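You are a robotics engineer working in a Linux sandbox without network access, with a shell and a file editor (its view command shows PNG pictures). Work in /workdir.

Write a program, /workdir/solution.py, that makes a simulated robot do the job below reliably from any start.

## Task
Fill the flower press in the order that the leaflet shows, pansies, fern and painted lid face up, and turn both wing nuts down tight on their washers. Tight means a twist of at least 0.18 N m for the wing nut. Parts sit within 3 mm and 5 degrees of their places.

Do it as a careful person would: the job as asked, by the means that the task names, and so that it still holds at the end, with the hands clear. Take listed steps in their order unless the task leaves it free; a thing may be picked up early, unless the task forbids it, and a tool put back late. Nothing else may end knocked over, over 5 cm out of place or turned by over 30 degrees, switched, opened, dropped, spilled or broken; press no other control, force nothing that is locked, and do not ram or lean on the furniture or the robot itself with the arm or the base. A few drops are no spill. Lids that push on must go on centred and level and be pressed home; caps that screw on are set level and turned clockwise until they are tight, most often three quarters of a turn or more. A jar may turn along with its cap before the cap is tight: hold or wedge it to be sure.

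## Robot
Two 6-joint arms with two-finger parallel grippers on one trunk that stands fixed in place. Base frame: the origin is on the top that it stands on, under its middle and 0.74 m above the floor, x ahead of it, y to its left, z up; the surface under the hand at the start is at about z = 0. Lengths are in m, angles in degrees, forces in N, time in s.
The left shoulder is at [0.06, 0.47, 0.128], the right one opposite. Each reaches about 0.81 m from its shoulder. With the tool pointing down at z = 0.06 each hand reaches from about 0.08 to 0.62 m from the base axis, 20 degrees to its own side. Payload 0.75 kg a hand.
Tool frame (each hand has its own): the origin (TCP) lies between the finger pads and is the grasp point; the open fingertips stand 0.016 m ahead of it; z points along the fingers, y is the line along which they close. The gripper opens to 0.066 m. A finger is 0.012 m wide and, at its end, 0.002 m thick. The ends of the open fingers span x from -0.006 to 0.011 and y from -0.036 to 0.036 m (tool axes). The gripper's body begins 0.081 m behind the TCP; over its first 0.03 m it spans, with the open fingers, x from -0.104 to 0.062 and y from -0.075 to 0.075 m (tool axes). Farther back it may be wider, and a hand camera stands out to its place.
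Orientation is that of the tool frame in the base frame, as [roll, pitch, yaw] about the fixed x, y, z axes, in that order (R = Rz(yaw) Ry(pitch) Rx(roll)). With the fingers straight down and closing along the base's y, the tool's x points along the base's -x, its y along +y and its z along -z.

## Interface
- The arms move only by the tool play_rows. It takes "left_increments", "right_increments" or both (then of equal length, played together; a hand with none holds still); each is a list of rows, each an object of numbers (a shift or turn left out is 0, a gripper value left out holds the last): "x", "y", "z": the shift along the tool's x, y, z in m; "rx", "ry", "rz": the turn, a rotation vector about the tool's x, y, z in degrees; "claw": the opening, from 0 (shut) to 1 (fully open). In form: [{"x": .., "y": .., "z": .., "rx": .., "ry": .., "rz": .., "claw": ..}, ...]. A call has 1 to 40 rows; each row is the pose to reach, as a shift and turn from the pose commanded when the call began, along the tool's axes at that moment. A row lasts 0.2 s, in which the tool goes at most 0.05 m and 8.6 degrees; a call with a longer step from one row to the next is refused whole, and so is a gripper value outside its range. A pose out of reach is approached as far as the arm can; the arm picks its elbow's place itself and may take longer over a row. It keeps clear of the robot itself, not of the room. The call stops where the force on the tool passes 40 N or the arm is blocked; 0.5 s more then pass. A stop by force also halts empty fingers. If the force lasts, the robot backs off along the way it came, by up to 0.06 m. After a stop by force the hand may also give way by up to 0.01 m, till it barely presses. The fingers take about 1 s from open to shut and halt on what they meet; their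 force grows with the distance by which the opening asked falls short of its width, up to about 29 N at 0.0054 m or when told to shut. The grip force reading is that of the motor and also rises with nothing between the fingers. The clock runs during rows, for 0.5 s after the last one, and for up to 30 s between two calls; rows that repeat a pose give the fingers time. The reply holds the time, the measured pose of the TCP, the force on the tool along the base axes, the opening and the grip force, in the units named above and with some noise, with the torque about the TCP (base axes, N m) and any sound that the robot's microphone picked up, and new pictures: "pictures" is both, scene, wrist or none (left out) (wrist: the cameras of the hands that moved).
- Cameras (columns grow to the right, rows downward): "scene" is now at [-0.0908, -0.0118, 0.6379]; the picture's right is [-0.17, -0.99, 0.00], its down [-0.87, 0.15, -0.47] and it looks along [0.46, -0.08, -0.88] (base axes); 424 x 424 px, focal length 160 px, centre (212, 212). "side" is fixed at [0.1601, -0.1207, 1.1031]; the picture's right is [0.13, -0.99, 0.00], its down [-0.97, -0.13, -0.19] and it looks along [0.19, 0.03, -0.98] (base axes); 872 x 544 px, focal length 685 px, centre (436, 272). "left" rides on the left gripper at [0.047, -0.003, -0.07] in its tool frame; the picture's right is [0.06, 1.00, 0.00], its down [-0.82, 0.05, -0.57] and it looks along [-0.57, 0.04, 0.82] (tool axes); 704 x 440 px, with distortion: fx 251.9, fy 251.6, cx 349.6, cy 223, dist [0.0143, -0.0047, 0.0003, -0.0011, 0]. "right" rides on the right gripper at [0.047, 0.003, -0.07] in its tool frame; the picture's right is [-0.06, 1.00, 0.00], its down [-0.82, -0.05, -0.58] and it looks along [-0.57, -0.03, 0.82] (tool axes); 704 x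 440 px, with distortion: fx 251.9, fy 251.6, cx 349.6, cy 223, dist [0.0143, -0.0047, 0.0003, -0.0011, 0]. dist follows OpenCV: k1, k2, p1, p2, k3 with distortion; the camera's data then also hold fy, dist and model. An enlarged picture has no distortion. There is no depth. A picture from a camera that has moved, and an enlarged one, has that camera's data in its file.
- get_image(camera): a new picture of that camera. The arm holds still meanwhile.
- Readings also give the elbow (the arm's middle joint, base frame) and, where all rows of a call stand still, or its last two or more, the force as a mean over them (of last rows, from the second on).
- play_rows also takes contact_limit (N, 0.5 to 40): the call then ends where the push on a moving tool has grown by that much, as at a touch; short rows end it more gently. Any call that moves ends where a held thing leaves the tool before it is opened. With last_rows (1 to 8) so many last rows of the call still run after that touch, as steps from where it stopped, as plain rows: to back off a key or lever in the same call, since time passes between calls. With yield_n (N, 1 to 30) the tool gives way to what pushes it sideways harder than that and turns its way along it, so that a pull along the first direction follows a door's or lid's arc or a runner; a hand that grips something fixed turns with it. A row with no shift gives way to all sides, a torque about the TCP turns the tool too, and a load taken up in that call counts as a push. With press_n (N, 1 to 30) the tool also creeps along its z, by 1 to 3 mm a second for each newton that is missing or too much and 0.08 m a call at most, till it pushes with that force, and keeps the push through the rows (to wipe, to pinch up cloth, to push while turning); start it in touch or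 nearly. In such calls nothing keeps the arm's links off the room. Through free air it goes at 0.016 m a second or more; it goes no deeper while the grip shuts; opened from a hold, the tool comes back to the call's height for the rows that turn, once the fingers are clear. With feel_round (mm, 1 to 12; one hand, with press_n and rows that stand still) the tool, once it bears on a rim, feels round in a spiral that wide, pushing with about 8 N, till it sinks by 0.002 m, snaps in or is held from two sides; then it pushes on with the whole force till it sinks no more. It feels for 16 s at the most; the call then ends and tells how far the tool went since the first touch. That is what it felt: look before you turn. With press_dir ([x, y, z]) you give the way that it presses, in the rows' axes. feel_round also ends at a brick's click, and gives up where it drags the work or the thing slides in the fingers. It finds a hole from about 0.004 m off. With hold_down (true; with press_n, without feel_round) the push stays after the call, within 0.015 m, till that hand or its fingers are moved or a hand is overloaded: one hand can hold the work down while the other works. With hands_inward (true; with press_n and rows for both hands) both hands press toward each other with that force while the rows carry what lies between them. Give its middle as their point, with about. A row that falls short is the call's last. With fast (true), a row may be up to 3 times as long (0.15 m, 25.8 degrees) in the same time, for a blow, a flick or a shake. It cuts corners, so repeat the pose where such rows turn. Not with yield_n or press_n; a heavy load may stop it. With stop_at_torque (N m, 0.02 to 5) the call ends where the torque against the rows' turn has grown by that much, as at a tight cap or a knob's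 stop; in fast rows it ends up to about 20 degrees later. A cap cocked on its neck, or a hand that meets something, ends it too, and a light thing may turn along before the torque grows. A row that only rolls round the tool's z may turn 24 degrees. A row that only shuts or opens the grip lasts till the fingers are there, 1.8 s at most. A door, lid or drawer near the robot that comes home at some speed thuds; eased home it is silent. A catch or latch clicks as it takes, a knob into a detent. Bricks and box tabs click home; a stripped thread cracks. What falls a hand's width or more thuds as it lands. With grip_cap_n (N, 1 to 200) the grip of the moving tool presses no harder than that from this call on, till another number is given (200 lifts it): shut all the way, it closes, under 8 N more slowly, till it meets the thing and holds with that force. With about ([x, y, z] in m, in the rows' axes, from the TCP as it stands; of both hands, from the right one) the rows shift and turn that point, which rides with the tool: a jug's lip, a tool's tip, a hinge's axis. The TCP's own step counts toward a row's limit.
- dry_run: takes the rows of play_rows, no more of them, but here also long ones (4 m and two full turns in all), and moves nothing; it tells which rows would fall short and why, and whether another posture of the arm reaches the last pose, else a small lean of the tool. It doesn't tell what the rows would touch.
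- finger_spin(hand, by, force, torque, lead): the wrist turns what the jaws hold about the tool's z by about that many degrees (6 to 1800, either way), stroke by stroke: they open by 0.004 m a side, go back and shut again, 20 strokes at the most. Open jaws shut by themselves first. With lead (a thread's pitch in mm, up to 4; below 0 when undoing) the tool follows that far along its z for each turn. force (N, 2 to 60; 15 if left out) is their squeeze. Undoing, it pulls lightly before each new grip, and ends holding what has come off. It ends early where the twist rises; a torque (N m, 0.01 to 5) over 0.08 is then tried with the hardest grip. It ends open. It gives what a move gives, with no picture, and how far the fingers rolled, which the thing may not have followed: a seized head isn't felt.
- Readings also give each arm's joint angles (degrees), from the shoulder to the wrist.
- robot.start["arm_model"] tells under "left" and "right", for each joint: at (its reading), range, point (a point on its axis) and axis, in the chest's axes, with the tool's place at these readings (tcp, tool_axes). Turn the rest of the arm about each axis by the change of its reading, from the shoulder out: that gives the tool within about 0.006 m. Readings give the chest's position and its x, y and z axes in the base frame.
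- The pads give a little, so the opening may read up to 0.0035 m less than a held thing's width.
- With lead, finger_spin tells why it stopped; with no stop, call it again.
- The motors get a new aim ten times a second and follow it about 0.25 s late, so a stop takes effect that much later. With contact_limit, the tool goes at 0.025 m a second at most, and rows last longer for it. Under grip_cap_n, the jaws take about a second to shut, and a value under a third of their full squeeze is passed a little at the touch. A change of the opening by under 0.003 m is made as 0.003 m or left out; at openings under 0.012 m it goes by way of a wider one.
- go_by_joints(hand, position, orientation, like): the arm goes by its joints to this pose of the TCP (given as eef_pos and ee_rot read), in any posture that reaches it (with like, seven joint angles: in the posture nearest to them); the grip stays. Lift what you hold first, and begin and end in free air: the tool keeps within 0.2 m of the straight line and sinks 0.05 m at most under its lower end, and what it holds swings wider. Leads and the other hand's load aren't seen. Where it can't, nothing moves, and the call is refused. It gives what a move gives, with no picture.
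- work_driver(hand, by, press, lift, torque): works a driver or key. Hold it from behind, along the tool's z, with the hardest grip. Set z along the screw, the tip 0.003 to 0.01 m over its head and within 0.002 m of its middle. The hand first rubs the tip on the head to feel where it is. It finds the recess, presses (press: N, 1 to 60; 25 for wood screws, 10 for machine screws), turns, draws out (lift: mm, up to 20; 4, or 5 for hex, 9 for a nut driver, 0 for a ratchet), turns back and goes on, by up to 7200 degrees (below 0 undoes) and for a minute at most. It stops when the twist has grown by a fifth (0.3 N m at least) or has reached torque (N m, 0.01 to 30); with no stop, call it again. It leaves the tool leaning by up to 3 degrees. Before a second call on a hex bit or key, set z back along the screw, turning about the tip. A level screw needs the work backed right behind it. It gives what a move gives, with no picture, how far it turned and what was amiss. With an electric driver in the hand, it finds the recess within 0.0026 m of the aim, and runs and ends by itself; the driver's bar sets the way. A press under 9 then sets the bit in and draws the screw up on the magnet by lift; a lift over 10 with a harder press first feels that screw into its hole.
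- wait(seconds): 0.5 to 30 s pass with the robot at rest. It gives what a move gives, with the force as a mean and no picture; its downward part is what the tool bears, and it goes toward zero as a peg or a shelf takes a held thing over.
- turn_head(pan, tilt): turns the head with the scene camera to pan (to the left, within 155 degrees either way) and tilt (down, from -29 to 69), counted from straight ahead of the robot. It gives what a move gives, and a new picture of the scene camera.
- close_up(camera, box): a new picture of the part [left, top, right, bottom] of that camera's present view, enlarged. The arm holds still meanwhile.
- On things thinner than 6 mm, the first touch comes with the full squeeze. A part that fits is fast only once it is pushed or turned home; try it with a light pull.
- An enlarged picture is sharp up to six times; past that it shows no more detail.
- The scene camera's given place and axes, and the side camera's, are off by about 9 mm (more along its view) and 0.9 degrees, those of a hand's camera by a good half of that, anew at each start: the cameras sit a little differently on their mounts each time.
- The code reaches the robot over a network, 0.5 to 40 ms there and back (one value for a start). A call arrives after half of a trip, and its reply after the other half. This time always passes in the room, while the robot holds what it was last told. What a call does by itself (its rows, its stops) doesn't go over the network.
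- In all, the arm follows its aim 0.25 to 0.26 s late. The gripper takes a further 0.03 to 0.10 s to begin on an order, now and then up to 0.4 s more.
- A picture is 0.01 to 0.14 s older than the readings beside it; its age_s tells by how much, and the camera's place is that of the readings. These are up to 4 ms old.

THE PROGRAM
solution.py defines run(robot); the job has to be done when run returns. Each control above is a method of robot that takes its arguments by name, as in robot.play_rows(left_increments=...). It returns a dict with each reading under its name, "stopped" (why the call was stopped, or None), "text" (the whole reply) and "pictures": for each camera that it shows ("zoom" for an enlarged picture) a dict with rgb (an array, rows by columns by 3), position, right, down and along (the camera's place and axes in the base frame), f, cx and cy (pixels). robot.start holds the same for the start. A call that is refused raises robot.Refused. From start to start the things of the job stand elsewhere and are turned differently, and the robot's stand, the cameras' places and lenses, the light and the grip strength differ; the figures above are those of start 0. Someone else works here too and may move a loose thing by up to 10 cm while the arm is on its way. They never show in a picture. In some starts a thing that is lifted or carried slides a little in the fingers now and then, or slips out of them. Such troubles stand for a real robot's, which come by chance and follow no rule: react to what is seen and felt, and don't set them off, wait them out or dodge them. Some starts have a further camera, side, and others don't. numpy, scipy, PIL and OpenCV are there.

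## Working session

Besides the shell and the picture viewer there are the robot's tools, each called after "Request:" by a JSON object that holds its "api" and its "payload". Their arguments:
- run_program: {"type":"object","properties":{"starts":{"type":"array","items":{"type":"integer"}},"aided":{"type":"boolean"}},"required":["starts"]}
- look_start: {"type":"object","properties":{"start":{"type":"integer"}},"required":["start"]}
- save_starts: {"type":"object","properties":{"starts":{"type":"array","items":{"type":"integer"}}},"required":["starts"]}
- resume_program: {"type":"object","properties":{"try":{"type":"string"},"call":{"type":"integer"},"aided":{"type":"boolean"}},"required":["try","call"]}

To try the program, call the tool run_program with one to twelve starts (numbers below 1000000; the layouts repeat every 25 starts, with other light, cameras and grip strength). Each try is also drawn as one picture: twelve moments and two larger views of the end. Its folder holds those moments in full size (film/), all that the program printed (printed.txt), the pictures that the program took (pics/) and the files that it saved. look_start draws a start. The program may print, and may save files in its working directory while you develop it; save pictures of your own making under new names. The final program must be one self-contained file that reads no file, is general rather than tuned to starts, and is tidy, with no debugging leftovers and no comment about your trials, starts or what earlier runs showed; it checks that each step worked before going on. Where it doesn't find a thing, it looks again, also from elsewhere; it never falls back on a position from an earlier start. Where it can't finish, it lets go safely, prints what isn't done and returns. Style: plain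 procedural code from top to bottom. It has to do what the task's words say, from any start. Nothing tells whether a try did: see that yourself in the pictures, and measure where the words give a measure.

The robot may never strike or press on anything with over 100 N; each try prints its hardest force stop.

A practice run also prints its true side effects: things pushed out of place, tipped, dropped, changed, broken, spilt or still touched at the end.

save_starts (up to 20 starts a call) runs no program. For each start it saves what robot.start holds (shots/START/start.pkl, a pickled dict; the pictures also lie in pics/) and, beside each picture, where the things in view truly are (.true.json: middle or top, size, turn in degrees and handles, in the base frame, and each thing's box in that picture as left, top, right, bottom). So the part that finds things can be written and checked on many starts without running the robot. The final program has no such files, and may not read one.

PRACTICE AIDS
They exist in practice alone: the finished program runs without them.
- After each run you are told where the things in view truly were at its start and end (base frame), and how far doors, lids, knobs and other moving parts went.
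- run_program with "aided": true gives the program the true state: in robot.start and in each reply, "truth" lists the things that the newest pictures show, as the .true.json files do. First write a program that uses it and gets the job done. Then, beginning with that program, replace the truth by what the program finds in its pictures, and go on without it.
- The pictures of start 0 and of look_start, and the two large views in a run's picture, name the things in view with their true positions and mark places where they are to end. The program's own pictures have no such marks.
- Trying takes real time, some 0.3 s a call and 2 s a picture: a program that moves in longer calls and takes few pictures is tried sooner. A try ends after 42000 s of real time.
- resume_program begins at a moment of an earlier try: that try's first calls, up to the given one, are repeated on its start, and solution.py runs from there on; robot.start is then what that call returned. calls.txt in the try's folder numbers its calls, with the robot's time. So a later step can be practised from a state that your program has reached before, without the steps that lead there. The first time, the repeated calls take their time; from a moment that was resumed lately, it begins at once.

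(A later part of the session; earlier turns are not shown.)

```bash
cd /workdir && cat src/p1_core.py
```

```text
"""Fill the flower press in the leaflet's order and turn both wing nuts tight.

Everything is measured in the frame of the project board (x away from the robot, y to the left, z up).
The grid printed on the board tells where a hand camera truly is, and that keeps each arm calibrated.
"""
import cv2
import numpy as np
from scipy import ndimage
from scipy.optimize import least_squares
from scipy.spatial.transform import Rotation

RAD = np.pi / 180
UP = np.array([0.0, 0.0, 1.0])

# The board: height of its top, half size, and the spacing and origin of its grid.
MAT = 0.013
BOARD = np.array([0.19, 0.44])
GRID = 0.0254
GRID_ORIGIN = np.array([-0.160, 0.420])

# The hand: full opening, and the corners of the open fingertips in the tool frame.
OPENING = 0.066
TIP = 0.016
TIP_CORNERS = np.array([[0.0082, -0.033, TIP], [-0.0018, -0.033, TIP], [0.0082, 0.033, TIP], [-0.0018, 0.033, TIP]])

# How far each joint rests behind its command after moving down or up its range; learnt further at work.
FRICTION_LAG = np.array([[-0.12, -2.2, -0.7, -0.1, -0.17, -0.12], [0.12, -0.15, 0.0, 0.1, 0.17, 0.12]]) * RAD
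LAG_RANGE = np.array([0.3, 1.0, 0.7, 0.35, 0.45, 0.4]) * RAD
SHOULDER, ELBOW = np.eye(6)[1:3]

# Spread of an arm's unknown errors: joint zeros, wrist sag, place of its foot, place and turn of its camera.
ERROR_SPREAD = np.r_[0.03, 0.01, 0.01, 0.04, 0.04, 0.04, 0.01, 0.01, 0.02, 0.02, 0.002, [0.006] * 3, [0.008] * 3]


class Setback(Exception):
    """A step did not work out; the message says what was seen or felt."""


# ---------------------------------------------------------------- geometry

def rot_y(a):
    return np.array([[np.cos(a), 0, np.sin(a)], [0, 1, 0], [-np.sin(a), 0, np.cos(a)]])


def rot_z(a):
    return np.array([[np.cos(a), -np.sin(a), 0], [np.sin(a), np.cos(a), 0], [0, 0, 1]])


def turn(vector):
    return cv2.Rodrigues(np.array(vector, float))[0]


def turn_vector(R):
    return Rotation.from_matrix(R).as_rotvec()


def wrap(value, period=2 * np.pi):
    return (value + period / 2) % period - period / 2


def norm(v):
    return np.linalg.norm(v, axis=-1)


def heading(v):
    return np.arctan2(v[1], v[0])


def tilt_of(R):
    return np.arccos(np.clip(R[2, 2], -1, 1))


def tool_down(yaw, lean=0.0):
    """Tool axes with the camera looking toward yaw and the fingers leaning that way by lean."""
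    return rot_z(yaw) @ rot_y(np.pi - lean)


def jacobian(function, x, step=1e-5):
    y = function(x)
    return y, np.column_stack([(function(x + step * e) - y) / step for e in np.eye(len(x))])


# ---------------------------------------------------------------- arm model

def make_arm(start, name):
    model = start["arm_model"][name]
    used = [0, 1, 3, 4, 5, 6]
    shoulder, elbow, wrist = (np.array(model["point"][j]) for j in (1, 3, 5))
    upper = elbow - shoulder
    side = np.sign(shoulder[1])
    outward = rot_z(-side * model["at"][0] * RAD)[:, 0]
    arm = dict(name=name, side=side, shoulder=shoulder + start["chest position"],
               lengths=(norm(upper), norm(wrist - elbow), norm(model["tcp"] - wrist)),
               crook=np.arctan2(upper @ outward, upper[2]) - model["at"][1] * RAD,
               limits=np.array(model["range"])[used] * RAD, lag=FRICTION_LAG.copy(),
               errors=np.zeros(len(ERROR_SPREAD)), spread=np.diag(ERROR_SPREAD ** 2), held=None, calibrated=False)
    p, R = read_pose(start, name)
    view = make_view(start["pictures"][name])
    arm["mount"] = (R.T @ (view["p"] - p), R.T @ view["R"])
    arm["q"] = inverse(arm, p, R)
    arm["aim"] = arm["q"].copy()
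    return arm


def read_pose(reply, name):
    R = Rotation.from_euler("xyz", reply[name + "_ee_rot"], degrees=True).as_matrix()
    return np.array(reply[name + "_eef_pos"], float), R


def forward(arm, q):
    """The pose that the robot reads for joint angles q, in its own frame."""
    upper, fore, hand = arm["lengths"]
    forearm = rot_z(q[0]) @ rot_y(q[1] + q[2])
    R = forearm @ rot_z(q[3]) @ rot_y(q[4]) @ rot_z(q[5])
    elbow = arm["shoulder"] + upper * (rot_z(q[0]) @ rot_y(q[1] + arm["crook"]))[:, 2]
    return elbow + fore * forearm[:, 2] + hand * R[:, 2], R


def inverse(arm, p, R):
    upper, fore, hand = arm["lengths"]
    d = p - hand * R[:, 2] - arm["shoulder"]
    bend = np.arccos(np.clip((d @ d - upper ** 2 - fore ** 2) / (2 * upper * fore), -1, 1))
    lift = np.arctan2(norm(d[:2]), d[2]) - np.arctan2(fore * np.sin(bend), upper + fore * np.cos(bend))
    W = (rot_z(heading(d)) @ rot_y(lift + bend)).T @ R
    return np.array([heading(d), lift - arm["crook"], bend + arm["crook"],
                     heading(W[:, 2]), tilt_of(W), np.arctan2(W[2, 1], -W[2, 0])])


def joint_errors(q, errors):
    forearm = rot_y(q[1] + q[2]) @ rot_z(q[3])
    moment = np.cross((forearm @ rot_y(q[4]))[:, 2], -UP)
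    return errors[:6] + [0, 0, 0, errors[6] * moment @ forearm[:, 2], errors[7] * moment @ forearm[:, 1], 0]


def hand_pose(w, arm, q=None, errors=None):
    """Where the tool truly is, on the board."""
    q = arm["q"] if q is None else q
    errors = arm["errors"] if errors is None else errors
    p, R = forward(arm, q + joint_errors(q, errors))
    origin, axes = w["board"]
    return axes.T @ (p + errors[8:11] - origin), axes.T @ R


def camera_mount(arm, errors):
    return arm["mount"][0] + errors[11:14], turn(errors[14:17]) @ arm["mount"][1]


def camera_pose(w, arm, q, errors):
    p, R = hand_pose(w, arm, q, errors)
    place, axes = camera_mount(arm, errors)
    return p + R @ place, R @ axes


def joints_for(w, arm, p, R):
    """The joint readings at which the tool truly has this pose on the board."""
    origin, axes = w["board"]
    q = inverse(arm, origin + axes @ p - arm["errors"][8:11], axes @ R)
    return q - joint_errors(q, arm["errors"])


def ease(w, arm, p, R):
    """The angle that is left to the nearest joint limit, stretched elbow or straight wrist."""
    q = joints_for(w, arm, p, R)
    room = np.minimum(q - arm["limits"][:, 0], arm["limits"][:, 1] - q).min() - 4 * RAD
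    return min(room, q[2] - arm["crook"] - 16 * RAD, q[4] - 15 * RAD)


def learn(arm, misfit, noise):
    """One Kalman step on the arm's errors, for a misfit that should be zero."""
    y, J = jacobian(misfit, arm["errors"])
    gain = arm["spread"] @ J.T @ np.linalg.inv(J @ arm["spread"] @ J.T + noise)
    arm["errors"] = arm["errors"] - gain @ y
    arm["spread"] = arm["spread"] - gain @ J @ arm["spread"]


# ---------------------------------------------------------------- moving

def take_readings(w, reply):
    for arm in w["arms"]:
        arm["q"] = inverse(arm, *read_pose(reply, arm["name"]))
        arm["joints"] = reply[arm["name"] + "_joint angles"]
        arm["gap"] = reply[arm["name"] + "_finger_gap"]
        arm["torque"] = np.array(reply[arm["name"] + "_ft_torque"])
    return reply


def play(w, arm, poses, claws=None, **options):
    """Send the tool through poses given in the robot's frame."""
    p0, R0 = forward(arm, arm["aim"])
    rows = []
    for i, (p, R) in enumerate(poses):
        values = np.r_[R0.T @ (p - p0), turn_vector(R0.T @ R) / RAD]
        rows.append(dict(zip(("x", "y", "z", "rx", "ry", "rz"), np.round(values, 6).tolist())))
        if claws is not None:
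            rows[-1]["claw"] = float(np.clip(claws[i] / OPENING, 0, 1))
    reply = take_readings(w, w["robot"].play_rows(**{arm["name"] + "_increments": rows}, **options))
    arm["aim"] = arm["q"].copy() if reply["stopped"] else inverse(arm, *poses[-1])
    return reply


def line(arm, start, end, speed):
    """Poses along the straight line between two sets of joint angles, easing in and out."""
    (p0, R0), (p1, _) = forward(arm, start), forward(arm, end)
    parts = [R0] + [forward(arm, start + (end - start) * s)[1] for s in (0.25, 0.5, 0.75, 1)]
    angle = 4 * max(norm(turn_vector(a.T @ b)) for a, b in zip(parts, parts[1:]))
    count = int(np.ceil(1.4 * max(norm(p1 - p0) / (0.2 * speed), angle / (8 * RAD), 0.1)))
    t = np.arange(1, count + 1) / count
    return [(p0 + (p1 - p0) * s, forward(arm, start + (end - start) * s)[1]) for s in t - 0.4 * np.sin(2 * np.pi * t) / (2 * np.pi)]


def drive(w, arm, poses):
    """Play any number of poses, and watch for stops and for the loss of what is held."""
    while poses:
        turned = np.cumsum([0] + [norm(turn_vector(a[1].T @ b[1])) for a, b in zip(poses, poses[1:40])])
        count = np.searchsorted(turned, 150 * RAD)
        reply, poses = play(w, arm, poses[:count]), poses[count:]
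        if reply["stopped"]:
            raise Setback(f"the {arm['name']} arm was stopped: {reply['stopped']}")
        if arm["held"] and arm["gap"] < arm["held"]["gap"] - 0.004:
            raise Setback(f"the {arm['held']['kind']} is no longer between the fingers")


def eased(arm, q, aim):
    """The command aim, but with shoulder and elbow amid their friction at the angles q, where they do not creep."""
    return np.where(SHOULDER + ELBOW, q + arm["lag"].mean(0), aim)


def step_joints(w, arm, goal, speed=0.15, rest=4, free=True):
    """Take up each joint's friction lag, then go straight to goal. In free air, ease off there and learn the lag."""
    need = goal - arm["q"]
    moving = abs(need) > 0.06 * RAD
    way = ((need > 0).astype(int), np.arange(6))
    idle = eased(arm, arm["q"], arm["aim"])
    taut, aim = (np.where(moving, q + arm["lag"][way], idle) for q in (arm["q"], goal))
    poses = line(arm, arm["aim"], taut, 0.23) + line(arm, taut, aim, speed) + [forward(arm, aim)] * rest
    drive(w, arm, poses + [forward(arm, eased(arm, goal, aim))] * (free and rest > 0))
    if free and rest > 0:
        seen = np.clip(aim - arm["q"], FRICTION_LAG[way] - LAG_RANGE, FRICTION_LAG[way] + LAG_RANGE)
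        arm["lag"][way] += moving * 0.4 * (seen - arm["lag"][way])


def reach(w, arm, p, R):
    if ease(w, arm, p, R) < -8 * RAD:
        raise Setback(f"the {arm['name']} arm does not reach {np.round(p, 3)}")
    return joints_for(w, arm, p, R)


def move(w, arm, p, R, speed=0.15, free=True):
    step_joints(w, arm, reach(w, arm, p, R), speed, free=free)


def dipped(w, arm, q, height):
    """The joint angles q, with the shoulder alone turned until the grasp point is at that height."""
    for _ in range(3):
        q = q + SHOULDER * (hand_pose(w, arm, q)[0][2] - height) / norm((forward(arm, q)[0] - arm["shoulder"])[:2])
    return q


def settle(w, arm, p, R, above, within, lever=0.03, slant=1.5 * RAD, tries=14):
    """Come to rest above a pose, so that a dip of the shoulder takes points within lever of the fingertips that close to theirs.

    Small misses are corrected by the wrist alone, which may slant the tool so much. Gives whether it got close enough.
    """
    def misses(q):
        now, axes = hand_pose(w, arm, dipped(w, arm, q, p[2]))
        return np.r_[(now + TIP * axes[:, 2] - p - TIP * R[:, 2])[:2], turn_vector(axes @ R.T)]

    hover = dipped(w, arm, reach(w, arm, p, R), p[2] + above)
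    for count in range(tries + 1):
        miss, J = jacobian(misses, arm["q"])
        level = -0.002 < hand_pose(w, arm)[0][2] - p[2] - above < 0.003
        if level and norm(miss[2:4]) < slant and np.hypot(norm(miss[:2]), lever * miss[4]) < within * (1 + count / 14):
            #D if within < 0.001: say('settled', count, miss[:2] * 1000, miss[2:] / RAD)
            return True
        goal = arm["q"] - np.r_[0, 0, 0, np.linalg.lstsq(J[[0, 1, 4], 3:], miss[[0, 1, 4]], rcond=None)[0]]
        if norm(miss[:2]) > 0.01 or norm(misses(goal)[2:4]) > 0.7 * slant:
            goal = hover
        if count < tries:
            step_joints(w, arm, goal if level else dipped(w, arm, goal, p[2] + above), 0.1)
    #D say('unsettled', miss[:2] * 1000, miss[2:] / RAD)
    return False


def dip(w, arm, height):
    """Go down a short way by the shoulder alone; the other joints rest, and so the line-up is kept."""
    step_joints(w, arm, dipped(w, arm, arm["q"], height), 0.04, free=False)
    if 0.0012 < hand_pose(w, arm)[0][2] - height < 0.0045:
        drive(w, arm, [forward(arm, arm["aim"] + dipped(w, arm, arm["q"], height) - arm["q"])] * 4)


def roll(w, arm, by, step=22.5 * RAD, **options):
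    """Turn the tool about its own axis, clockwise from above if by is positive. Gives why it was stopped, if it was."""
    angles = np.linspace(0, by / RAD, int(np.ceil(abs(by) / step)) + 1)[1:]
    rows = [dict(rz=float(angle)) for angle in np.r_[angles, angles[-1]]]
    reply = take_readings(w, w["robot"].play_rows(**{arm["name"] + "_increments": rows}, **options))
    arm["aim"] = arm["q"].copy() if reply["stopped"] else arm["aim"] + by * np.eye(6)[5]
    return reply["stopped"]


def set_fingers(w, arm, gap, force=200):
    here = forward(arm, eased(arm, arm["q"], arm["aim"]))
    play(w, arm, [here] * 3, [gap] * 3, grip_cap_n=force)


def fix_command(w, arm):
    """Rows count from the commanded pose, which is not read out: in free air, set it to a known one."""
    p, R = forward(arm, arm["aim"])
    angles = Rotation.from_matrix(R).as_euler("xyz", degrees=True)
    try:
        take_readings(w, w["robot"].go_by_joints(hand=arm["name"], position=p.tolist(), orientation=angles.tolist(), like=arm["joints"]))
    except w["robot"].Refused:
        pass


def park(w, arm):
    """Raise the arm out of the head camera's view, above its own end of the board."""
    p, R = forward(arm, arm["aim"])
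    spot = arm["shoulder"] + [0.18, 0, 0.2]
    if norm(p - spot) > 0.03:
        if p[2] < 0.14:
            rise(w, arm, 0.15)
        drive(w, arm, line(arm, arm["aim"], inverse(arm, spot, tool_down(0)), 0.22))
        fix_command(w, arm)


def rise(w, arm, height):
    """Go up to a height, drawing in toward the shoulder where the arm is too short."""
    p, R = hand_pose(w, arm)
    if p[2] < height - 0.004:
        goal = np.r_[p[:2], height]
        inward = w["board"][1].T @ -rot_z(arm["q"][0])[:, 0]
        while joints_for(w, arm, goal, R)[2] < arm["crook"] + 14 * RAD:
            goal = goal + 0.002 * inward
        step_joints(w, arm, joints_for(w, arm, goal, R), 0.1, rest=0)


# ---------------------------------------------------------------- cameras

def make_view(picture):
    focal = np.array([picture["f"], picture.get("fy", picture["f"])], float)
    centre = np.array([picture["cx"], picture["cy"]], float)
    rgb = np.ascontiguousarray(picture["rgb"], np.uint8)
    if "dist" in picture:
        K = np.array([[focal[0], 0, centre[0]], [0, focal[1], centre[1]], [0, 0, 1]])
        maps = cv2.initUndistortRectifyMap(K, np.array(picture["dist"], float), None, K, rgb.shape[1::-1], cv2.CV_32FC1)
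        rgb = cv2.remap(rgb, *maps, cv2.INTER_CUBIC, borderMode=cv2.BORDER_REPLICATE)
    axes = Rotation.from_matrix(np.column_stack([picture["right"], picture["down"], picture["along"]])).as_matrix()
    return dict(rgb=rgb, focal=focal, centre=centre, p=np.array(picture["position"], float), R=axes)


def project(view, points):
    d = (points - view["p"]) @ view["R"]
    return d[..., :2] / np.maximum(d[..., 2:], 1e-3) * view["focal"] + view["centre"]


def sight_lines(view, pixels):
    d = (pixels - view["centre"]) / view["focal"]
    return np.concatenate([d, np.ones_like(d[..., :1])], -1) @ view["R"].T


def on_level(view, pixels, z):
    d = sight_lines(view, pixels)
    return view["p"] + d * (z - view["p"][2]) / d[..., 2:]


def tones(rgb, blur=1.0):
    """Blueness, greenness and lightness of each pixel, as logarithms."""
    log = np.log(cv2.GaussianBlur(rgb.astype(np.float32), (0, 0), blur) + 4)
    return log[..., 2] - log[..., 0], log[..., 1] - (log[..., 0] + log[..., 2]) / 2, log.mean(-1)


def mat_pixels(rgb):
    blue, green, light = tones(rgb)
    rough = (blue > 0.15) & (blue < 0.9) & (abs(green) < 0.12) & (light > 4.0)
    if rough.sum() < 500:
        return rough & False
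    b, g, l = (np.median(t[rough]) for t in (blue, green, light))
    return (abs(blue - b) < 0.4 * b + 0.02) & (abs(green - g) < 0.05) & (light > l - 0.55) & (light < l + 0.45)


def shrink(mask, by):
    return cv2.erode(mask.astype(np.uint8), np.ones((2 * by + 1,) * 2, np.uint8), borderValue=0) > 0


def grow(mask, by):
    return cv2.dilate(mask.astype(np.uint8), cv2.getStructuringElement(cv2.MORPH_ELLIPSE, (2 * by + 1,) * 2)) > 0


def biggest_outline(mask):
    outlines = cv2.findContours(mask.astype(np.uint8), cv2.RETR_EXTERNAL, cv2.CHAIN_APPROX_NONE)[0]
    if not outlines:
        raise Setback("the picture does not show what was looked for")
    return max(outlines, key=cv2.contourArea)[:, 0]


def grid_points(view):
    """Points on the board's thin light lines, with the direction across each line."""
    mat = shrink(mat_pixels(view["rgb"]), 4)
    if mat.sum() < 500:
        return np.zeros((0, 2)), np.zeros((0, 2))
    gy, gx = np.gradient(cv2.GaussianBlur(view["rgb"].astype(np.float32).mean(-1), (0, 0), 1.3))
    (gxy, gxx), gyy = np.gradient(gx), np.gradient(gy, axis=0)
    weight = (np.maximum(np.hypot((gxx - gyy) / 2, gxy) - (gxx + gyy) / 2, 0) * mat) ** 2
    angle = np.arctan2(cv2.GaussianBlur(-2 * gxy * weight, (0, 0), 3), cv2.GaussianBlur((gyy - gxx) * weight, (0, 0), 3)) / 2
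    nx, ny = np.cos(angle), np.sin(angle)
    crest = -(gxx * nx * nx + 2 * gxy * nx * ny + gyy * ny * ny)
    offset = (gx * nx + gy * ny) / np.maximum(crest, 1e-6)
    found = mat & (abs(offset) < 0.6) & (crest > max(3 * np.median(abs(gxx + gyy)[mat]), 0.15))
    across = np.stack([nx[found], ny[found]], -1)
    pixels = np.argwhere(found)[:, ::-1] + across * offset[found][:, None]
    d = sight_lines(view, pixels)
    steep = d[:, 2] < -0.4 * norm(d)
    return pixels[steep], across[steep]


def grid_coordinates(view, pixels, across):
    """For each line point: the board axis that it marks, its place on it, metres a pixel, and if it lines up."""
    d, R = sight_lines(view, pixels), view["R"]
    slope = (MAT - view["p"][2]) * (R[:2, :2] - d[:, :2, None] / d[:, 2, None, None] * R[2, :2])
    slope = slope / d[:, 2, None, None] / view["focal"][0]
    match = abs(np.einsum("nij,nj->ni", slope, across)) / norm(slope)
    pick = (np.arange(len(d)), match.argmax(1))
    return pick[1], on_level(view, pixels, MAT)[pick], norm(slope)[pick], match[pick] > 0.96


def level_by_lines(view, pixels, across, spread):
    """The camera's axes from the directions of the longer pieces of line."""
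    axis, _, _, good = grid_coordinates(view, pixels, across)
    normals, along, weights = [], [], []
    for a in (0, 1):
        some = pixels[good & (axis == a)]
        columns, rows = np.round(some).astype(int).T
        drawn = np.zeros(view["rgb"].shape[:2], bool)
        drawn[rows, columns] = True
        piece = ndimage.label(grow(drawn, 2))[0][rows, columns]
        for k in np.flatnonzero(np.bincount(piece, minlength=1) >= 14):
            points = some[piece == k]
            _, size, ways = np.linalg.svd(points - points.mean(0), full_matrices=False)
            if size[1] < 0.5 * np.sqrt(len(points)):
                normal = np.cross(*sight_lines(view, points.mean(0) + np.outer([0, 1], ways[0])))
                normals.append(normal / norm(normal))
                along.append(np.eye(3)[1 - a])
                weights.append(1 / ((0.6 / size[0]) ** 2 + 0.004 ** 2))
    change = np.zeros(3)
    for scale in (0.1, 0.06, 0.04, 0.03, 0.02, 0.015, 0.01) if len(normals) > 3 else ():
        turned = np.array(normals) @ turn(change).T
        miss, J = (turned * along).sum(1), np.cross(turned, along)
        weight = np.array(weights) / (1 + (miss / scale) ** 2) ** 2
        change -= np.linalg.solve(J.T * weight @ J + np.eye(3) / spread ** 2, J.T @ (miss * weight) + change / spread ** 2)
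    return turn(change) @ view["R"]


def place_by_grid(view, rough):
    """The view with its camera's true pose and that pose's covariance, or None where too little grid shows."""
    pixels, across = grid_points(view)
    if len(pixels) < 200:
        return None
    fit = dict(view)
    if rough:
        fit["R"] = level_by_lines(view, pixels, across, 0.04)
        axis, place, size, good = grid_coordinates(fit, pixels, across)
        height = view["p"][2] - MAT
        heights = height + np.arange(-0.02, 0.02, 0.0005)
        beats = np.exp(2j * np.pi * np.outer(heights / height, place - view["p"][axis]) / GRID) * good / (1 + (size / 0.0008) ** 2)
        sums = np.array([beats[:, axis == a].sum(1) for a in (0, 1)])
        best = abs(sums).sum(0).argmax()
        shift = wrap(GRID_ORIGIN - np.angle(sums[:, best]) * GRID / (2 * np.pi) - view["p"][:2], GRID)
        fit["p"] = np.r_[view["p"][:2] + shift, MAT + heights[best]]
    pull = np.diag([1 / 0.001 ** 2] * 3 + [1 / 0.005 ** 2] * 3) * (0.01 if rough else 2)
    for scale in (6, 4, 3, 2, 1.5, 1, 1, 1):
        axis, place, size, good = grid_coordinates(fit, pixels, across)
        d = sight_lines(fit, pixels)
        blur = np.hypot(size, 0.0004)
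        miss = wrap(place - GRID_ORIGIN[axis], GRID) / blur
        slide = np.eye(3)[axis] - np.outer(d[np.arange(len(d)), axis] / d[:, 2], UP)
        J = np.c_[slide, np.cross(d, slide) * (MAT - fit["p"][2]) / d[:, 2:]] / blur[:, None]
        good &= size < GRID / 8
        weight = good / (1 + (miss / scale) ** 2) ** 2
        info = J.T * weight @ J + pull
        moved = np.r_[fit["p"] - view["p"], turn_vector(fit["R"] @ view["R"].T)]
        change = -np.linalg.solve(info, J.T @ (miss * weight) + pull @ moved)
        fit["p"], fit["R"] = fit["p"] + change[:3], turn(change[3:]) @ fit["R"]
    on_line = good & (abs(miss) < 1)
    if on_line.sum() < max(150, 0.85 * good.sum()):
        return None
    return dict(fit, spread=10 * np.linalg.inv(info))


def learn_from_view(w, arm, q, view):
    def misfit(errors):
        p, R = camera_pose(w, arm, q, errors)
        return np.r_[p - view["p"], turn_vector(R @ view["R"].T)]

    arm["spread"][:6, :6] += np.diag([0.0003] * 3 + [0.001] * 3) ** 2
    learn(arm, misfit, view["spread"] + np.diag([0.0001] * 3 + [0.0007] * 3) ** 2)


def hand_picture(w, arm):
    view = make_view(w["robot"].get_image(camera=arm["name"])["pictures"][arm["name"]])
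    view["p"], view["R"] = camera_pose(w, arm, arm["q"], arm["errors"])
    return view


def look(w, arm):
    """A picture from the hand, with the camera's pose on the board."""
    take_readings(w, w["robot"].wait(seconds=0.5))
    view = hand_picture(w, arm)
    placed = place_by_grid(view, False) or place_by_grid(view, True)
    if placed and norm(placed["p"] - view["p"]) < 0.008:
        learn_from_view(w, arm, arm["q"], placed)
        view["p"], view["R"] = camera_pose(w, arm, arm["q"], arm["errors"])
    return view


def calibrate_hand(w, arm):
    """Learn the arm's errors from its fingertips and from the grid, as seen in several postures."""
    side, shots = arm["side"], []
    arm.update(errors=np.zeros(len(ERROR_SPREAD)), spread=np.diag(ERROR_SPREAD ** 2))
    for x, y, z, yaw, lean in ((-0.17, 0.30, 0.19, 0, 0), (-0.09, 0.27, 0.15, 100, 0), (-0.10, 0.20, 0.15, 30, 25),
                               (-0.14, 0.24, 0.15, 170, 0), (-0.10, 0.20, 0.15, -20, 0)):
        move(w, arm, np.array([x, side * y, z]), tool_down(-side * yaw * RAD, lean * RAD), speed=0.2)
        take_readings(w, w["robot"].wait(seconds=0.5))
        shots.append((arm["q"], hand_picture(w, arm)))

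    # The fingers are what stays dark in all of the pictures.
    grey = np.sort([view["rgb"].max(-1) for _, view in shots], axis=0)[-2].astype(np.float32)
    grey = cv2.resize(cv2.GaussianBlur(grey, (0, 0), 0.5), None, fx=4, fy=4, interpolation=cv2.INTER_CUBIC)
    middle, low = 4 * (shots[0][1]["centre"] + [0, 60]).astype(int)
    dark = grey < (np.median(grey[:low // 2]) + np.percentile(grey[low:], 25)) / 2
    corners = []
    for inward, left in ((1, 0), (-1, middle)):
        outline = (biggest_outline(dark[:low, left:left + middle]) + [left, 0] + 0.5) / 4 - 0.5
        corners += [outline[(outline @ way).argmax()] for way in ([inward * 0.85, -0.55], [inward, 0.12])]

    def corner_misfit(errors):
        place, axes = camera_mount(arm, errors)
        return (project(dict(shots[0][1], p=place, R=axes), TIP_CORNERS) - corners).ravel()

    for blur in (6, 1):
        learn(arm, corner_misfit, blur ** 2 * np.diag([0.5, 1, 0.5, 2.5] * 2) ** 2)

    # The board's corner in the first picture tells which line of the grid is which.
    used = 0
    for q, view in shots:
        view["p"], view["R"] = camera_pose(w, arm, q, arm["errors"])
        placed = place_by_grid(view, True)
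        if placed and not used:
            rim = on_level(placed, biggest_outline(shrink(grow(shrink(mat_pixels(view["rgb"]), 2), 4), 1)), MAT)
            corner = np.array([np.percentile(rim[:, 0], 1), side * np.percentile(side * rim[:, 1], 99)])
            placed["p"][:2] += GRID * np.round((BOARD * [-1, side] - corner) / GRID)
        if placed:
            learn_from_view(w, arm, q, dict(placed, spread=placed["spread"] * 100))
            learn_from_view(w, arm, q, placed)
            used += 1
        elif not used:
            break
    if used < 3:
        raise Setback(f"the {arm['name']} hand's camera does not show the board's grid")
    arm["calibrated"] = True


def head_picture(w, corners):
    """An enlarged picture from the head that takes in these points of the board."""
    pixels = project(w["head"], corners)
    middle, half = (pixels.min(0) + pixels.max(0)) / 2, np.ptp(pixels, axis=0).max() / 2 + 2
    size = np.array(w["head"]["rgb"].shape[1::-1])
    half = min(half, size.min() / 2)
    middle = np.clip(middle, half, size - half)
    reply = w["robot"].close_up(camera="scene", box=np.round(np.r_[middle - half, middle + half]).astype(int).tolist())
    return dict(make_view(reply["pictures"]["zoom"]), p=w["head"]["p"], R=w["head"]["R"])


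def find_board(w):
    """Find the board by its outline, and from then on place the head camera relative to it."""
    w["head"] = make_view(take_readings(w, w["robot"].turn_head(pan=-8, tilt=55))["pictures"]["scene"])
    rim = on_level(w["head"], biggest_outline(grow(shrink(mat_pixels(w["head"]["rgb"]), 1), 3)), MAT)
    middle = (rim.min(0) + rim.max(0)) / 2
    view = head_picture(w, middle + np.array([[x, y, 0] for x in (-0.24, 0.26) for y in (-0.52, 0.52)]))
    mat = mat_pixels(view["rgb"])
    near = abs(on_level(view, np.indices(mat.shape)[::-1].transpose(1, 2, 0), MAT) - middle)[..., :2] < BOARD + 0.07
    whole = np.zeros(mat.shape, np.uint8)
    cv2.fillPoly(whole, [biggest_outline(grow(shrink(mat & near.all(-1), 1), 8))], 1)
    cv2.fillPoly(whole, [cv2.convexHull(np.argwhere(grow(shrink(mat, 1), 2) & (whole > 0))[:, ::-1])], 2)
    outline = biggest_outline(whole == 2).astype(float)
    (x, y), _, angle = cv2.minAreaRect(on_level(view, outline, MAT)[:, :2].astype(np.float32))
    origin, axes = np.array([x, y, 0]), rot_z(wrap(angle, 90) * RAD)

    def placed(change):
        return dict(view, p=axes.T @ (view["p"] - origin) + change[:3], R=turn(change[3:]) @ axes.T @ view["R"])

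    def misfit(change):
        beyond = (abs(on_level(placed(change), outline, MAT)[:, :2]) - BOARD).max(1)
        return np.r_[beyond / 0.002, change / 0.02]

    fit = least_squares(misfit, np.zeros(6), loss="cauchy", x_scale=0.01)
    if np.mean(abs(fit.fun) < 2) < 0.7:
        raise Setback("the head camera does not show the project board")
    w["board"] = (origin, axes)
    w["head"].update(p=placed(fit.x)["p"], R=placed(fit.x)["R"])
```

```bash
cd /workdir && cat src/p3_hands.py
```

```text
# ---------------------------------------------------------------- looking round

def get_bearings(w):
    for arm in w["arms"]:
        park(w, arm)
    if not any(arm["calibrated"] for arm in w["arms"]):
        find_board(w)
    for arm in w["arms"]:
        if not arm["calibrated"]:
            calibrate_hand(w, arm)
            park(w, arm)


def survey(w):
    """With the arms out of the way, picture the board and note where it is bare."""
    halves = [block((-0.2, 0.2), (-0.02 * side, 0.46 * side), (0, 0.05)) for side in (1, -1)]
    w["views"] = [study(head_picture(w, corners), w["head"]) for corners in halves]
    cells = level_grid((0, 0), BOARD + 0.01, 0.003, MAT)
    left, right = (sample(view["colours"]["mat"], project(view, cells)) > 0.5 for view in w["views"])
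    inner = (abs(cells[..., :2]) < BOARD - 0.012).all(-1)
    taken = ~np.where(cells[..., 1] > 0, left, right) & inner
    taken = grow(ndimage.binary_opening(taken, np.ones((2, 2))), 1)
    w["maps"] = dict(cells=cells, room=ndimage.distance_transform_edt(~taken) * 0.003,
                     tops=cells[::2, ::2][taken[::2, ::2]] + 0.02 * UP)


def see(w, arm):
    """A picture from one hand, less the fingers of both."""
    view = study(look(w, arm), arm)
    poses = [hand_pose(w, each) for each in w["arms"]]
    return without(view, [p + solid @ R.T for each, (p, R) in zip(w["arms"], poses) for solid in finger_solids(each["gap"])])


def rated(w, things):
    """The things that are likely enough and not in the press, the surest first; one that was missed before counts less."""
    things = [dict(thing, score=thing["score"] - 0.15 * sum(kind == thing["kind"] and norm(p - thing["p"]) < 0.02 for kind, p in w["missed"]))
              for thing in things if thing["kind"] in STAGES or apart(thing, w["press"]) > 0.03]
    return sorted([thing for thing in things if thing["score"] > 0.58], key=lambda thing: -thing["score"])


def press_solids(w):
    """The press as far as it is filled, with room round its studs for what sits on them."""
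    press = w["press"]
    radius = 0.02 if press["kind"] == FILLED else 0.004
    posts = [press["p"] + disc(radius, (0.05, 0.085), x) @ press["R"].T for x in (-STUD, STUD)]
    return placed_solids(press["kind"], press["p"], press["R"]) + posts


def in_view(w, kind, views):
    if kind in STAGES:
        return rated(w, [thing for thing in scan(views, kind, MAT) if (abs(thing["p"][:2]) < BOARD).all()])
    return rated(w, scan([without(view, press_solids(w)) for view in views], kind, MAT if kind == "nut" else RISER))


def locate(w, kind):
    """The loose parts of a kind. Where the head shows none, the hands look from several places."""
    found = in_view(w, kind, w["views"])
    for x, y, yaw in ((-0.2, 0.2, 0), (-0.1, 0.3, 90), (-0.02, 0.24, 150)):
        if not found:
            views = []
            for arm in w["arms"]:
                move(w, arm, np.array([x, arm["side"] * y, 0.2]), tool_down(-arm["side"] * yaw * RAD), speed=0.2)
                views.append(see(w, arm))
                park(w, arm)
            found = in_view(w, kind, views)
    if not found:
        raise Setback(f"no camera shows the {kind}")
    #D say('located', kind, [('%.2f' % t['score'], middle_of(t)[:2] * 1000) for t in found[:4]])
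    return found


def stack_top(w):
    return MAT + PARTS[w["press"]["kind"]]["height"]


def on_press(w, x, height):
    """The point at x along the press and at a height over the floor of the board's frame."""
    return np.r_[(w["press"]["p"] + x * w["press"]["R"][:, 0])[:2], height]


# ---------------------------------------------------------------- room for the hand

# Boxes that hold the hand above its fingertips, as lowest and highest corner in the tool frame.
HAND_BOXES = np.array([[[-0.025, -0.078, -0.102], [0.028, 0.078, -0.07]], [[0.03, -0.015, -0.1], [0.066, 0.015, -0.068]],
                       [[-0.115, -0.03, -0.145], [-0.04, 0.03, -0.094]], [[-0.04, -0.03, -0.2], [0.03, 0.03, -0.1]]])
STUD_TIP = MAT + STUD_TOP


def clearance(w, p, R, gap):
    """The least distance of the hand, but for its fingertips, from the board and what stands on it."""
    fingers = [[[-half, min(side * gap / 2, side * (gap / 2 + thick)), z - 0.03], [half + 0.004, max(side * gap / 2, side * (gap / 2 + thick)), z]]
               for side in (-1, 1) for z, half, thick in ((-0.012, 0.022, 0.02), (-0.042, 0.03, 0.024))]
    boxes = np.r_[HAND_BOXES, fingers]
    studs = [on_press(w, x, z) for x in (-STUD, STUD) for z in np.arange(STUD_TIP, 0.03, -0.005)]
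    lid = w["press"]["p"] + block(np.linspace(-0.095, 0.095, 20), (-0.025, 0, 0.025), [stack_top(w) - MAT]) @ w["press"]["R"].T
    points = (np.r_[w["maps"]["tops"], studs, lid] - p) @ R
    points = points[norm(points) < 0.23]
    outside = np.maximum(boxes[:, None, 0] - points, points - boxes[:, None, 1])
    lowest = min((p + block(*box.T) @ R.T)[:, 2].min() for box in boxes)
    return min(lowest - MAT, np.min(norm(np.maximum(outside, 0)) + np.minimum(outside.max(-1), 0), initial=1))


def held_pose(w, arm):
    p, R = hand_pose(w, arm)
    return p + R @ arm["held"]["p"], R @ arm["held"]["R"]


def tool_pose(arm, p, R):
    """The pose of the tool that gives the held part this pose."""
    axes = R @ arm["held"]["R"].T
    return p - axes @ arm["held"]["p"], axes


def hang(arm, R):
    """How far the fingers and what they hold reach below the grasp point, with the tool turned to R."""
    solids = finger_solids(arm["gap"])
    if arm["held"]:
        solids += placed_solids(arm["held"]["kind"], arm["held"]["p"], arm["held"]["R"])
    return -(np.concatenate(solids) @ R[2]).min()


def free_height(w, arm, R):
    """The height at which the hand and its load pass over all that stands on the board."""
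    if arm["held"] and arm["held"]["kind"] in STAGES:
        return 0.06 + hang(arm, R)
    return STUD_TIP + 0.015 + 0.01 * any("nut" in fitted for fitted in w["fitted"].values()) + hang(arm, R)


def lift_clear(w, arm):
    rise(w, arm, free_height(w, arm, hand_pose(w, arm)[1]))


def lean_to_reach(w, arm, p, R):
    origin, axes = w["board"]
    outward = p - axes.T @ (arm["shoulder"] - origin)
    axis = np.cross(outward, UP) / norm(outward[:2])
    leaned = [turn(angle * RAD * axis) @ R for angle in range(0, 31, 2)]
    return next((option for option in leaned if ease(w, arm, p, option) > -2 * RAD), R)


def travel(w, arm, p, R):
    """Rise, then cross the board to above a pose."""
    lift_clear(w, arm)
    above = np.r_[p[:2], max(p[2], free_height(w, arm, R))]
    move(w, arm, above, lean_to_reach(w, arm, above, R), speed=0.12 if arm["held"] else 0.2)


# ---------------------------------------------------------------- taking and setting down

# The grip on each kind, the place on the pads that meets it, and how far from its middle a layer is taken.
SQUEEZE = dict(card=14, felt=14, pansies=14, fern=14, lid=20, washer=22, nut=15)
PAD = np.array([0.003, 0, TIP])
OFF_MIDDLE = 0.035

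# A lying nut is taken with the hand leaning one way (upright where there is no room), and stood up with it leaning the other way.
TAKING_LEANS = {-18: 0, 24: 0.1, -2: 0.8, 2: 0.8}
STANDING_LEANS = (50, -42)

# Washers and standing nuts are taken upright, or, much less gladly, leaning clear of what they lie next to.
CLEARING_LEANS = {0: 0, -22: 0.88, 22: 0.88}

# Lines across a nut that the fingers can close on: from tip to tip, and from edge to edge of one wing.
WING_TIPS = np.array([[0, -0.0176, 0.0151], [0, 0.0176, 0.0151]])
ONE_WING = np.array([[0, 0.0066, 0.0124], [0, 0.0148, 0.0084]])


def is_lying(thing):
    return thing["kind"] == "nut" and tilt_of(thing["R"]) > 30 * RAD


def grips_on_lying_nut(nut):
    """A nut that rests on both wings is taken by their tips. One that rests on its hub would roll out of that grip: it is taken by one wing."""
    p, R, grips = nut["p"], nut["R"], []
    for lean, dislike in TAKING_LEANS.items():
        if tilt_of(R) > 103 * RAD:
            ways = [(WING_TIPS, -0.002, 0)]
        else:
            ways = [(ONE_WING * [1, side, 1], 0.005, 0.6 * (side * R[2, 1] < -8 * RAD)) for side in (1, -1)]
        for span, along, mark in ways:
            ends = p + span @ R.T
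            outward = np.cross(ends[1] - ends[0], UP)
            A = tool_down(heading(outward * (outward @ R[:, 2])) + np.pi * (lean > 0), lean * RAD)
            pad = PAD - [np.sign(lean) * (along + 0.003 * (abs(lean) < 10)), 0, 0]
            grips.append((np.r_[ends.mean(0)[:2], MAT] - A @ pad, A, span, min(mark + dislike, 0.9)))
    return grips


def grips_on(arm, thing):
    """Ways to grip a part: the tool's pose, the line across the part that the fingers close on, and a mark against the less liked."""
    kind, p, R = thing["kind"], thing["p"], thing["R"]
    across = np.outer((-0.5, 0.5), [0, PARTS[kind]["width"], 0])
    if is_lying(thing):
        grips = grips_on_lying_nut(thing)
    elif kind == "nut":
        ways = [(tool_down(heading(R[:, 0]) + yaw, lean * RAD), mark) for yaw in (0, np.pi) for lean, mark in CLEARING_LEANS.items()]
        grips = [(p + R[:, 2] * 0.015 - A @ [0, 0, TIP - 0.01], A, WING_TIPS, mark) for A, mark in ways]
    elif kind == "washer":
        ways = [(tool_down(yaw * RAD, lean * RAD), mark) for yaw in range(0, 360, 15) for lean, mark in CLEARING_LEANS.items()]
        grips = [(p - 0.002 * UP - A @ PAD, A, across @ A.T @ R, max(mark, 0.1 * abs(A[1, 0]))) for A, mark in ways]
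    elif kind in STAGES:
        ways = [(R @ tool_down(yaw, lean * RAD), x, 8 * abs(x) + abs(lean) / 100) for yaw in (0, np.pi)
                for x in (-0.025, 0, 0.025) for lean in (-16, -8, 0, 8, 16)]
        grips = [(p + R @ [x, 0, 0.005] - A @ PAD, A, across + [x, 0, 0], mark) for A, x, mark in ways]
    else:
        depth = 0.002 if tilt_of(R) < 0.1 * RAD else 0.007
        ways = [(R @ tool_down(yaw), -np.cos(yaw) * x, 10 * abs(x - OFF_MIDDLE)) for yaw in (0, np.pi) for x in (0.015, OFF_MIDDLE, 0.06)]
        grips = [(p + R @ [x, 0, -depth] - A @ PAD, A, across + [x, 0, 0], mark + 0.3 * (arm["side"] * A[0, 0] < 0 and kind in PRINTS))
                 for A, x, mark in ways]
    ways = []
    for place, A, span, mark in grips:
        width = norm(span[1] - span[0])
        lowest = (block((-0.002, 0.008), (-width / 2, width / 2), [TIP]) @ A[2]).min()
        ways.append(dict(p=np.r_[place[:2], max(place[2], MAT - lowest)], R=A, span=span, mark=mark, width=width, opening=min(width + 0.014, OPENING)))
    return ways


def best_grip(w, arm, thing, view=None):
    """The grip that the arm reaches with most room to spare, with its merit: under 0 if none will do."""
    view = view or w["views"][int(thing["p"][1] < 0)]
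    grips = grips_on(arm, thing)
    for grip in grips:
        p, R, gap = grip["p"], grip["R"], grip["opening"]
        grip["merit"] = ease(w, arm, p, R) / (12 * RAD) + 0.5
        if grip["merit"] > 0:
            feet = p + block((-0.002, 0.003, 0.008), np.outer((-1, 1), gap / 2 + np.array([-0.003, 0, 0.003])).ravel(), [TIP]) @ R.T
            pixels = project(view, feet)[None]
            own = silhouette(view, placed_solids(thing["kind"], thing["p"], thing["R"]))
            crowded = (sample(view["seen"] & ~own, pixels) * (1 - sample(view["colours"]["mat"], pixels))).mean()
            grip["merit"] = min(grip["merit"], clearance(w, p, R, gap) / 0.008, 1.5) * max(1 - 2 * crowded, 0.2) * (1 - grip["mark"])
    return max(grips, key=lambda grip: grip["merit"])


def ease_of_taking(w, thing):
    return max(best_grip(w, arm, thing)["merit"] for arm in w["arms"])


def best_arm(w, thing):
    merit, arm = max(((best_grip(w, arm, thing)["merit"], arm) for arm in w["arms"]), key=lambda pair: pair[0])
    if merit < 0:
        raise Setback(f"neither hand can grip the {thing['kind']} where it lies")
    return arm


def snap_to_rest(thing):
    """A part that is seen level and near the board or its risers lies exactly so."""
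    if tilt_of(thing["R"]) < 3 * RAD:
        for level in (MAT, RISER):
            if abs(thing["p"][2] - level) < 0.003:
                return dict(thing, p=np.r_[thing["p"][:2], level], R=rot_z(heading(thing["R"][:, 0])))
    return thing


def look_closer(w, arm, thing, half):
    """Find a part again in the hand's camera."""
    view, found = see(w, arm), []
    for level in [MAT] if thing["kind"] == "nut" else [thing["p"][2], MAT, RISER, RISER + 0.008]:
        if not any(t["score"] > 0.85 for t in found):
            found += [t for t in measure(view, thing["kind"], np.r_[middle_of(thing)[:2], level], half) if t["score"] > 0.55]
    if not found:
        w["missed"].append((thing["kind"], thing["p"]))
        raise Setback(f"the hand's camera does not show the {thing['kind']} where it was seen before")
    thing = max(found, key=lambda t: t["score"] - 3 * norm(middle_of(t) - middle_of(thing)))
    rested = snap_to_rest(thing)
    if rested is not thing:
        p, R, _ = fit_outline(view, thing["kind"], rested["p"], rested["R"], freedom(x=0.002, yaw=3), 0.002)
        thing = dict(thing, p=p, R=R)
    #D say('closer', thing['kind'], '%.2f' % thing['score'], middle_of(thing) * 1000, 'tilt %.0f' % (tilt_of(thing['R']) / RAD), 'roll %.0f' % (np.arcsin(thing['R'][2, 1]) / RAD), trs(w, thing['kind'], near=thing['p']))
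    return thing, view


def take(w, arm, thing):
    """Look at a part from far and from near, grip it and make sure that it is held."""
    kind = thing["kind"]
    grip = best_grip(w, arm, thing)
    set_fingers(w, arm, OPENING)
    travel(w, arm, grip["p"], tool_down(heading(-grip["R"][:, 0])))
    thing, view = look_closer(w, arm, thing, 0.06)
    grip = best_grip(w, arm, thing, view)
    if grip["merit"] < 0:
        raise Setback(f"the {arm['name']} hand has no room to grip the {kind}")
    p, R, hover = grip["p"], grip["R"], (PARTS[kind]["height"] + 0.008) * UP
    travel(w, arm, p, R)
    set_fingers(w, arm, grip["opening"])
    move(w, arm, p + hover, lean_to_reach(w, arm, p + hover, R), speed=0.1)
    thing, _ = look_closer(w, arm, thing, 0.012)
    grip = min(grips_on(arm, thing), key=lambda grip: norm(grip["p"] - p) + 0.1 * norm(turn_vector(grip["R"] @ R.T)))
    settle(w, arm, grip["p"], grip["R"], min(hover[2] / 2 + 0.003, 0.016), within=0.0012 if is_plate(kind) else 0.0007)
    dip(w, arm, grip["p"][2] - 0.001 * is_lying(thing))
    set_fingers(w, arm, 0, SQUEEZE.get(kind, 25))
    #D say('gripped', hs(w, arm), 'miss', (hand_pose(w, arm)[0] - grip['p']) * 1000, 'merit', grip['mark'])
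    if abs(arm["gap"] - grip["width"] + 0.001) > 0.0035:
        raise Setback(f"the fingers shut to {arm['gap'] * 1000:.0f} mm, not on the {kind}")

    # Shutting centres the part between the fingers and squares it with them.
    p, R = hand_pose(w, arm)
    ends = (thing["p"] + grip["span"] @ thing["R"].T - p) @ R
    across = (ends[1] - ends[0]) / grip["width"]
    axes = turn(np.cross(across, [0, np.sign(across[1]), 0])) @ R.T @ thing["R"]
    pivot = grip["span"].mean(0)
    arm["held"] = dict(kind=kind, p=ends.mean(0) * [1, 0, 1] - axes @ pivot, R=axes, pivot=pivot, gap=arm["gap"], origin=thing)


def measure_hold(w, arm, view):
    """See how the part sits in the fingers now. Gives how far that is from how it sat before."""
    held, (p, R) = arm["held"], hand_pose(w, arm)
    kind, before = held["kind"], held_pose(w, arm)
    if is_plate(kind):
        play_room = [0.004, 0.001, 0.003, RAD, 6 * RAD, RAD]
    elif is_lying(held["origin"]):
        play_room = [0.003, 0.001, 0.0015, 4 * RAD, 4 * RAD, 4 * RAD]
    else:
        play_room = [0.003, 0.001, 0.006, 0, 0, 3 * RAD]
        view = dict(view, seen=view["seen"] | grow(silhouette(view, placed_solids(kind, *before)), 6))
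    free = np.kron(np.eye(2), R) * play_room
    place, axes, share = fit_outline(view, kind, *before, free, 0.002)
    if kind == "washer" and abs((place - before[0]) @ R[:, 2]) < 0.002:
        # The picture tells little of a washer's depth in the fingers: unless it has clearly slid, it is as deep as before.
        place, axes, share = fit_outline(view, kind, *before, free * [1, 1, 0.12, 1, 1, 1], 0.002)
    #D say('first %.2f' % share)
    if share < 0.8:
        # It may have slid along the pads, or swung about the line between them.
        lever = before[1] @ held["pivot"]
        for k, angle in enumerate((5 if kind == "nut" else 1, 6)):
            free[:, 3 + k] = np.r_[np.cross(lever, R[:, k]), R[:, k]] * angle * RAD
        fits = [(place, axes, share, -0.05)]
        for angle in (-12, -4, 0, 4, 12) if is_plate(kind) else (-22, -8, 0, 8, 22):
            swing = turn(R[:, 1] * angle * RAD)
            fits += [(*fit_outline(view, kind, before[0] + lever - swing @ lever + R @ [x, 0, z], swing @ before[1], free, 0.0035), abs(angle) / 250)
                     for x in (-0.006, 0, 0.006) for z in (0, 0.003)]
        place, axes, share, _ = max(fits, key=lambda fit: fit[2] - fit[3])
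    if share < (0.65 if kind == "nut" and not is_lying(held["origin"]) else 0.4):
        raise Setback(f"the {kind} is not seen sitting right between the fingers")
    moved = norm(np.concatenate(placed_solids(kind, place, axes)) - np.concatenate(placed_solids(kind, *before))).max()
    held.update(p=R.T @ (place - p), R=R.T @ axes)
    #D say('hold %.2f moved %.1f' % (share, moved * 1000), held['p'] * 1000, 'z', held['R'][:2, 2] / RAD, 'at', place * 1000, 'tilt', axes[:2, 2] / RAD, trs(w, kind, near=place))
    return moved


def let_go(w, arm):
    arm["held"] = None
    set_fingers(w, arm, min(arm["gap"] + 0.014, OPENING))
    lift_clear(w, arm)


def set_down(w, arm, p, R, floor=MAT):
    """Stand the held part on the board or its risers, with the tool above p and turned to R."""
    travel(w, arm, p, R)
    settle(w, arm, np.r_[p[:2], floor + hang(arm, R)], R, 0.01, within=0.002, tries=3)
    standing_up = arm["held"]["kind"] == "nut" and tilt_of(R @ arm["held"]["R"]) < 45 * RAD
    dip(w, arm, floor + hang(arm, R) + (0.001 if standing_up else -0.0005))
    #D say('down', hs(w, arm))
    let_go(w, arm)


def put_back(w, arm):
    held = arm["held"]
    thing = held["origin"]
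    if held["kind"] == "washer":
        # However it has swung between the fingers, it comes to lie flat when their tips meet the bare board.
        held.update(p=PAD, R=tool_down(0).T)
        return set_aside(w, arm, thing["p"], arm, work_place(w))
    set_down(w, arm, *tool_pose(arm, thing["p"], thing["R"]), floor=MAT if thing["kind"] == "nut" else thing["p"][2])


def set_aside(w, arm, near, taker, keep_off=None):
    """Set the held part down on bare board within the taker's reach, as near to a point as there is room.

    A nut is stood on its foot; if the hand cannot turn it that far at once, it is laid on its side for a second go.
    """
    held, maps = arm["held"], w["maps"]
    if held["kind"] == "nut" and abs(held["R"][2, 2]) < 0.85:
        slant = turn([np.clip(np.arcsin(held["R"][1, 2]), -14 * RAD, 14 * RAD), 0, 0])
        leaned = [tool_down(0, lean * RAD) for lean in np.linspace(0, STANDING_LEANS[int(held["R"][0, 2] > 0)], 26)]
        axes = slant @ leaned[-1]
        if tilt_of(axes @ held["R"]) > 36 * RAD:
            axes = min(leaned, key=lambda A: abs(tilt_of(A @ held["R"]) - 89 * RAD))
        options = [rot_z(yaw * RAD) @ axes for yaw in range(0, 360, 20)]
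    else:
        options = [rot_z(yaw * RAD) @ held["R"].T for yaw in range(0, 360, 45)]
    radius = PARTS[held["kind"]]["width"] / 2 + 0.018
    usable = (maps["room"] > radius) & (abs(maps["cells"][..., :2]) < BOARD - radius).all(-1)
    spots = maps["cells"][::3, ::3][usable[::3, ::3]]
    for spot in spots[np.argsort(norm(spots[:, :2] - near[:2]))]:
        if ease(w, taker, spot + 0.05 * UP, tool_down(0)) < 2 * RAD:
            continue
        choices = []
        for R in options:
            thing = dict(kind=held["kind"], p=spot, R=rot_z(heading((R @ held["R"])[:, 0])))
            p = np.r_[(spot - R @ held["p"])[:2], MAT + hang(arm, R)]
            cells = (spine(thing)[None, :, :2] - maps["cells"][0, 0, :2]) / 0.003
            if (ease(w, arm, p, R) > 0 and sample(maps["room"] * usable, cells).min() > radius
                    and (not keep_off or apart(thing, keep_off) > radius + 0.045)):
                choices.append((min(ease(w, arm, p, R) / (20 * RAD), clearance(w, p, R, arm["gap"] + 0.012) / 0.015), p, R))
        merit, p, R = max(choices, key=lambda choice: choice[0], default=(0, None, None))
        if merit > 0.3:
            return set_down(w, arm, p, R)
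    raise Setback(f"there is no room to set the {held['kind']} down")
```

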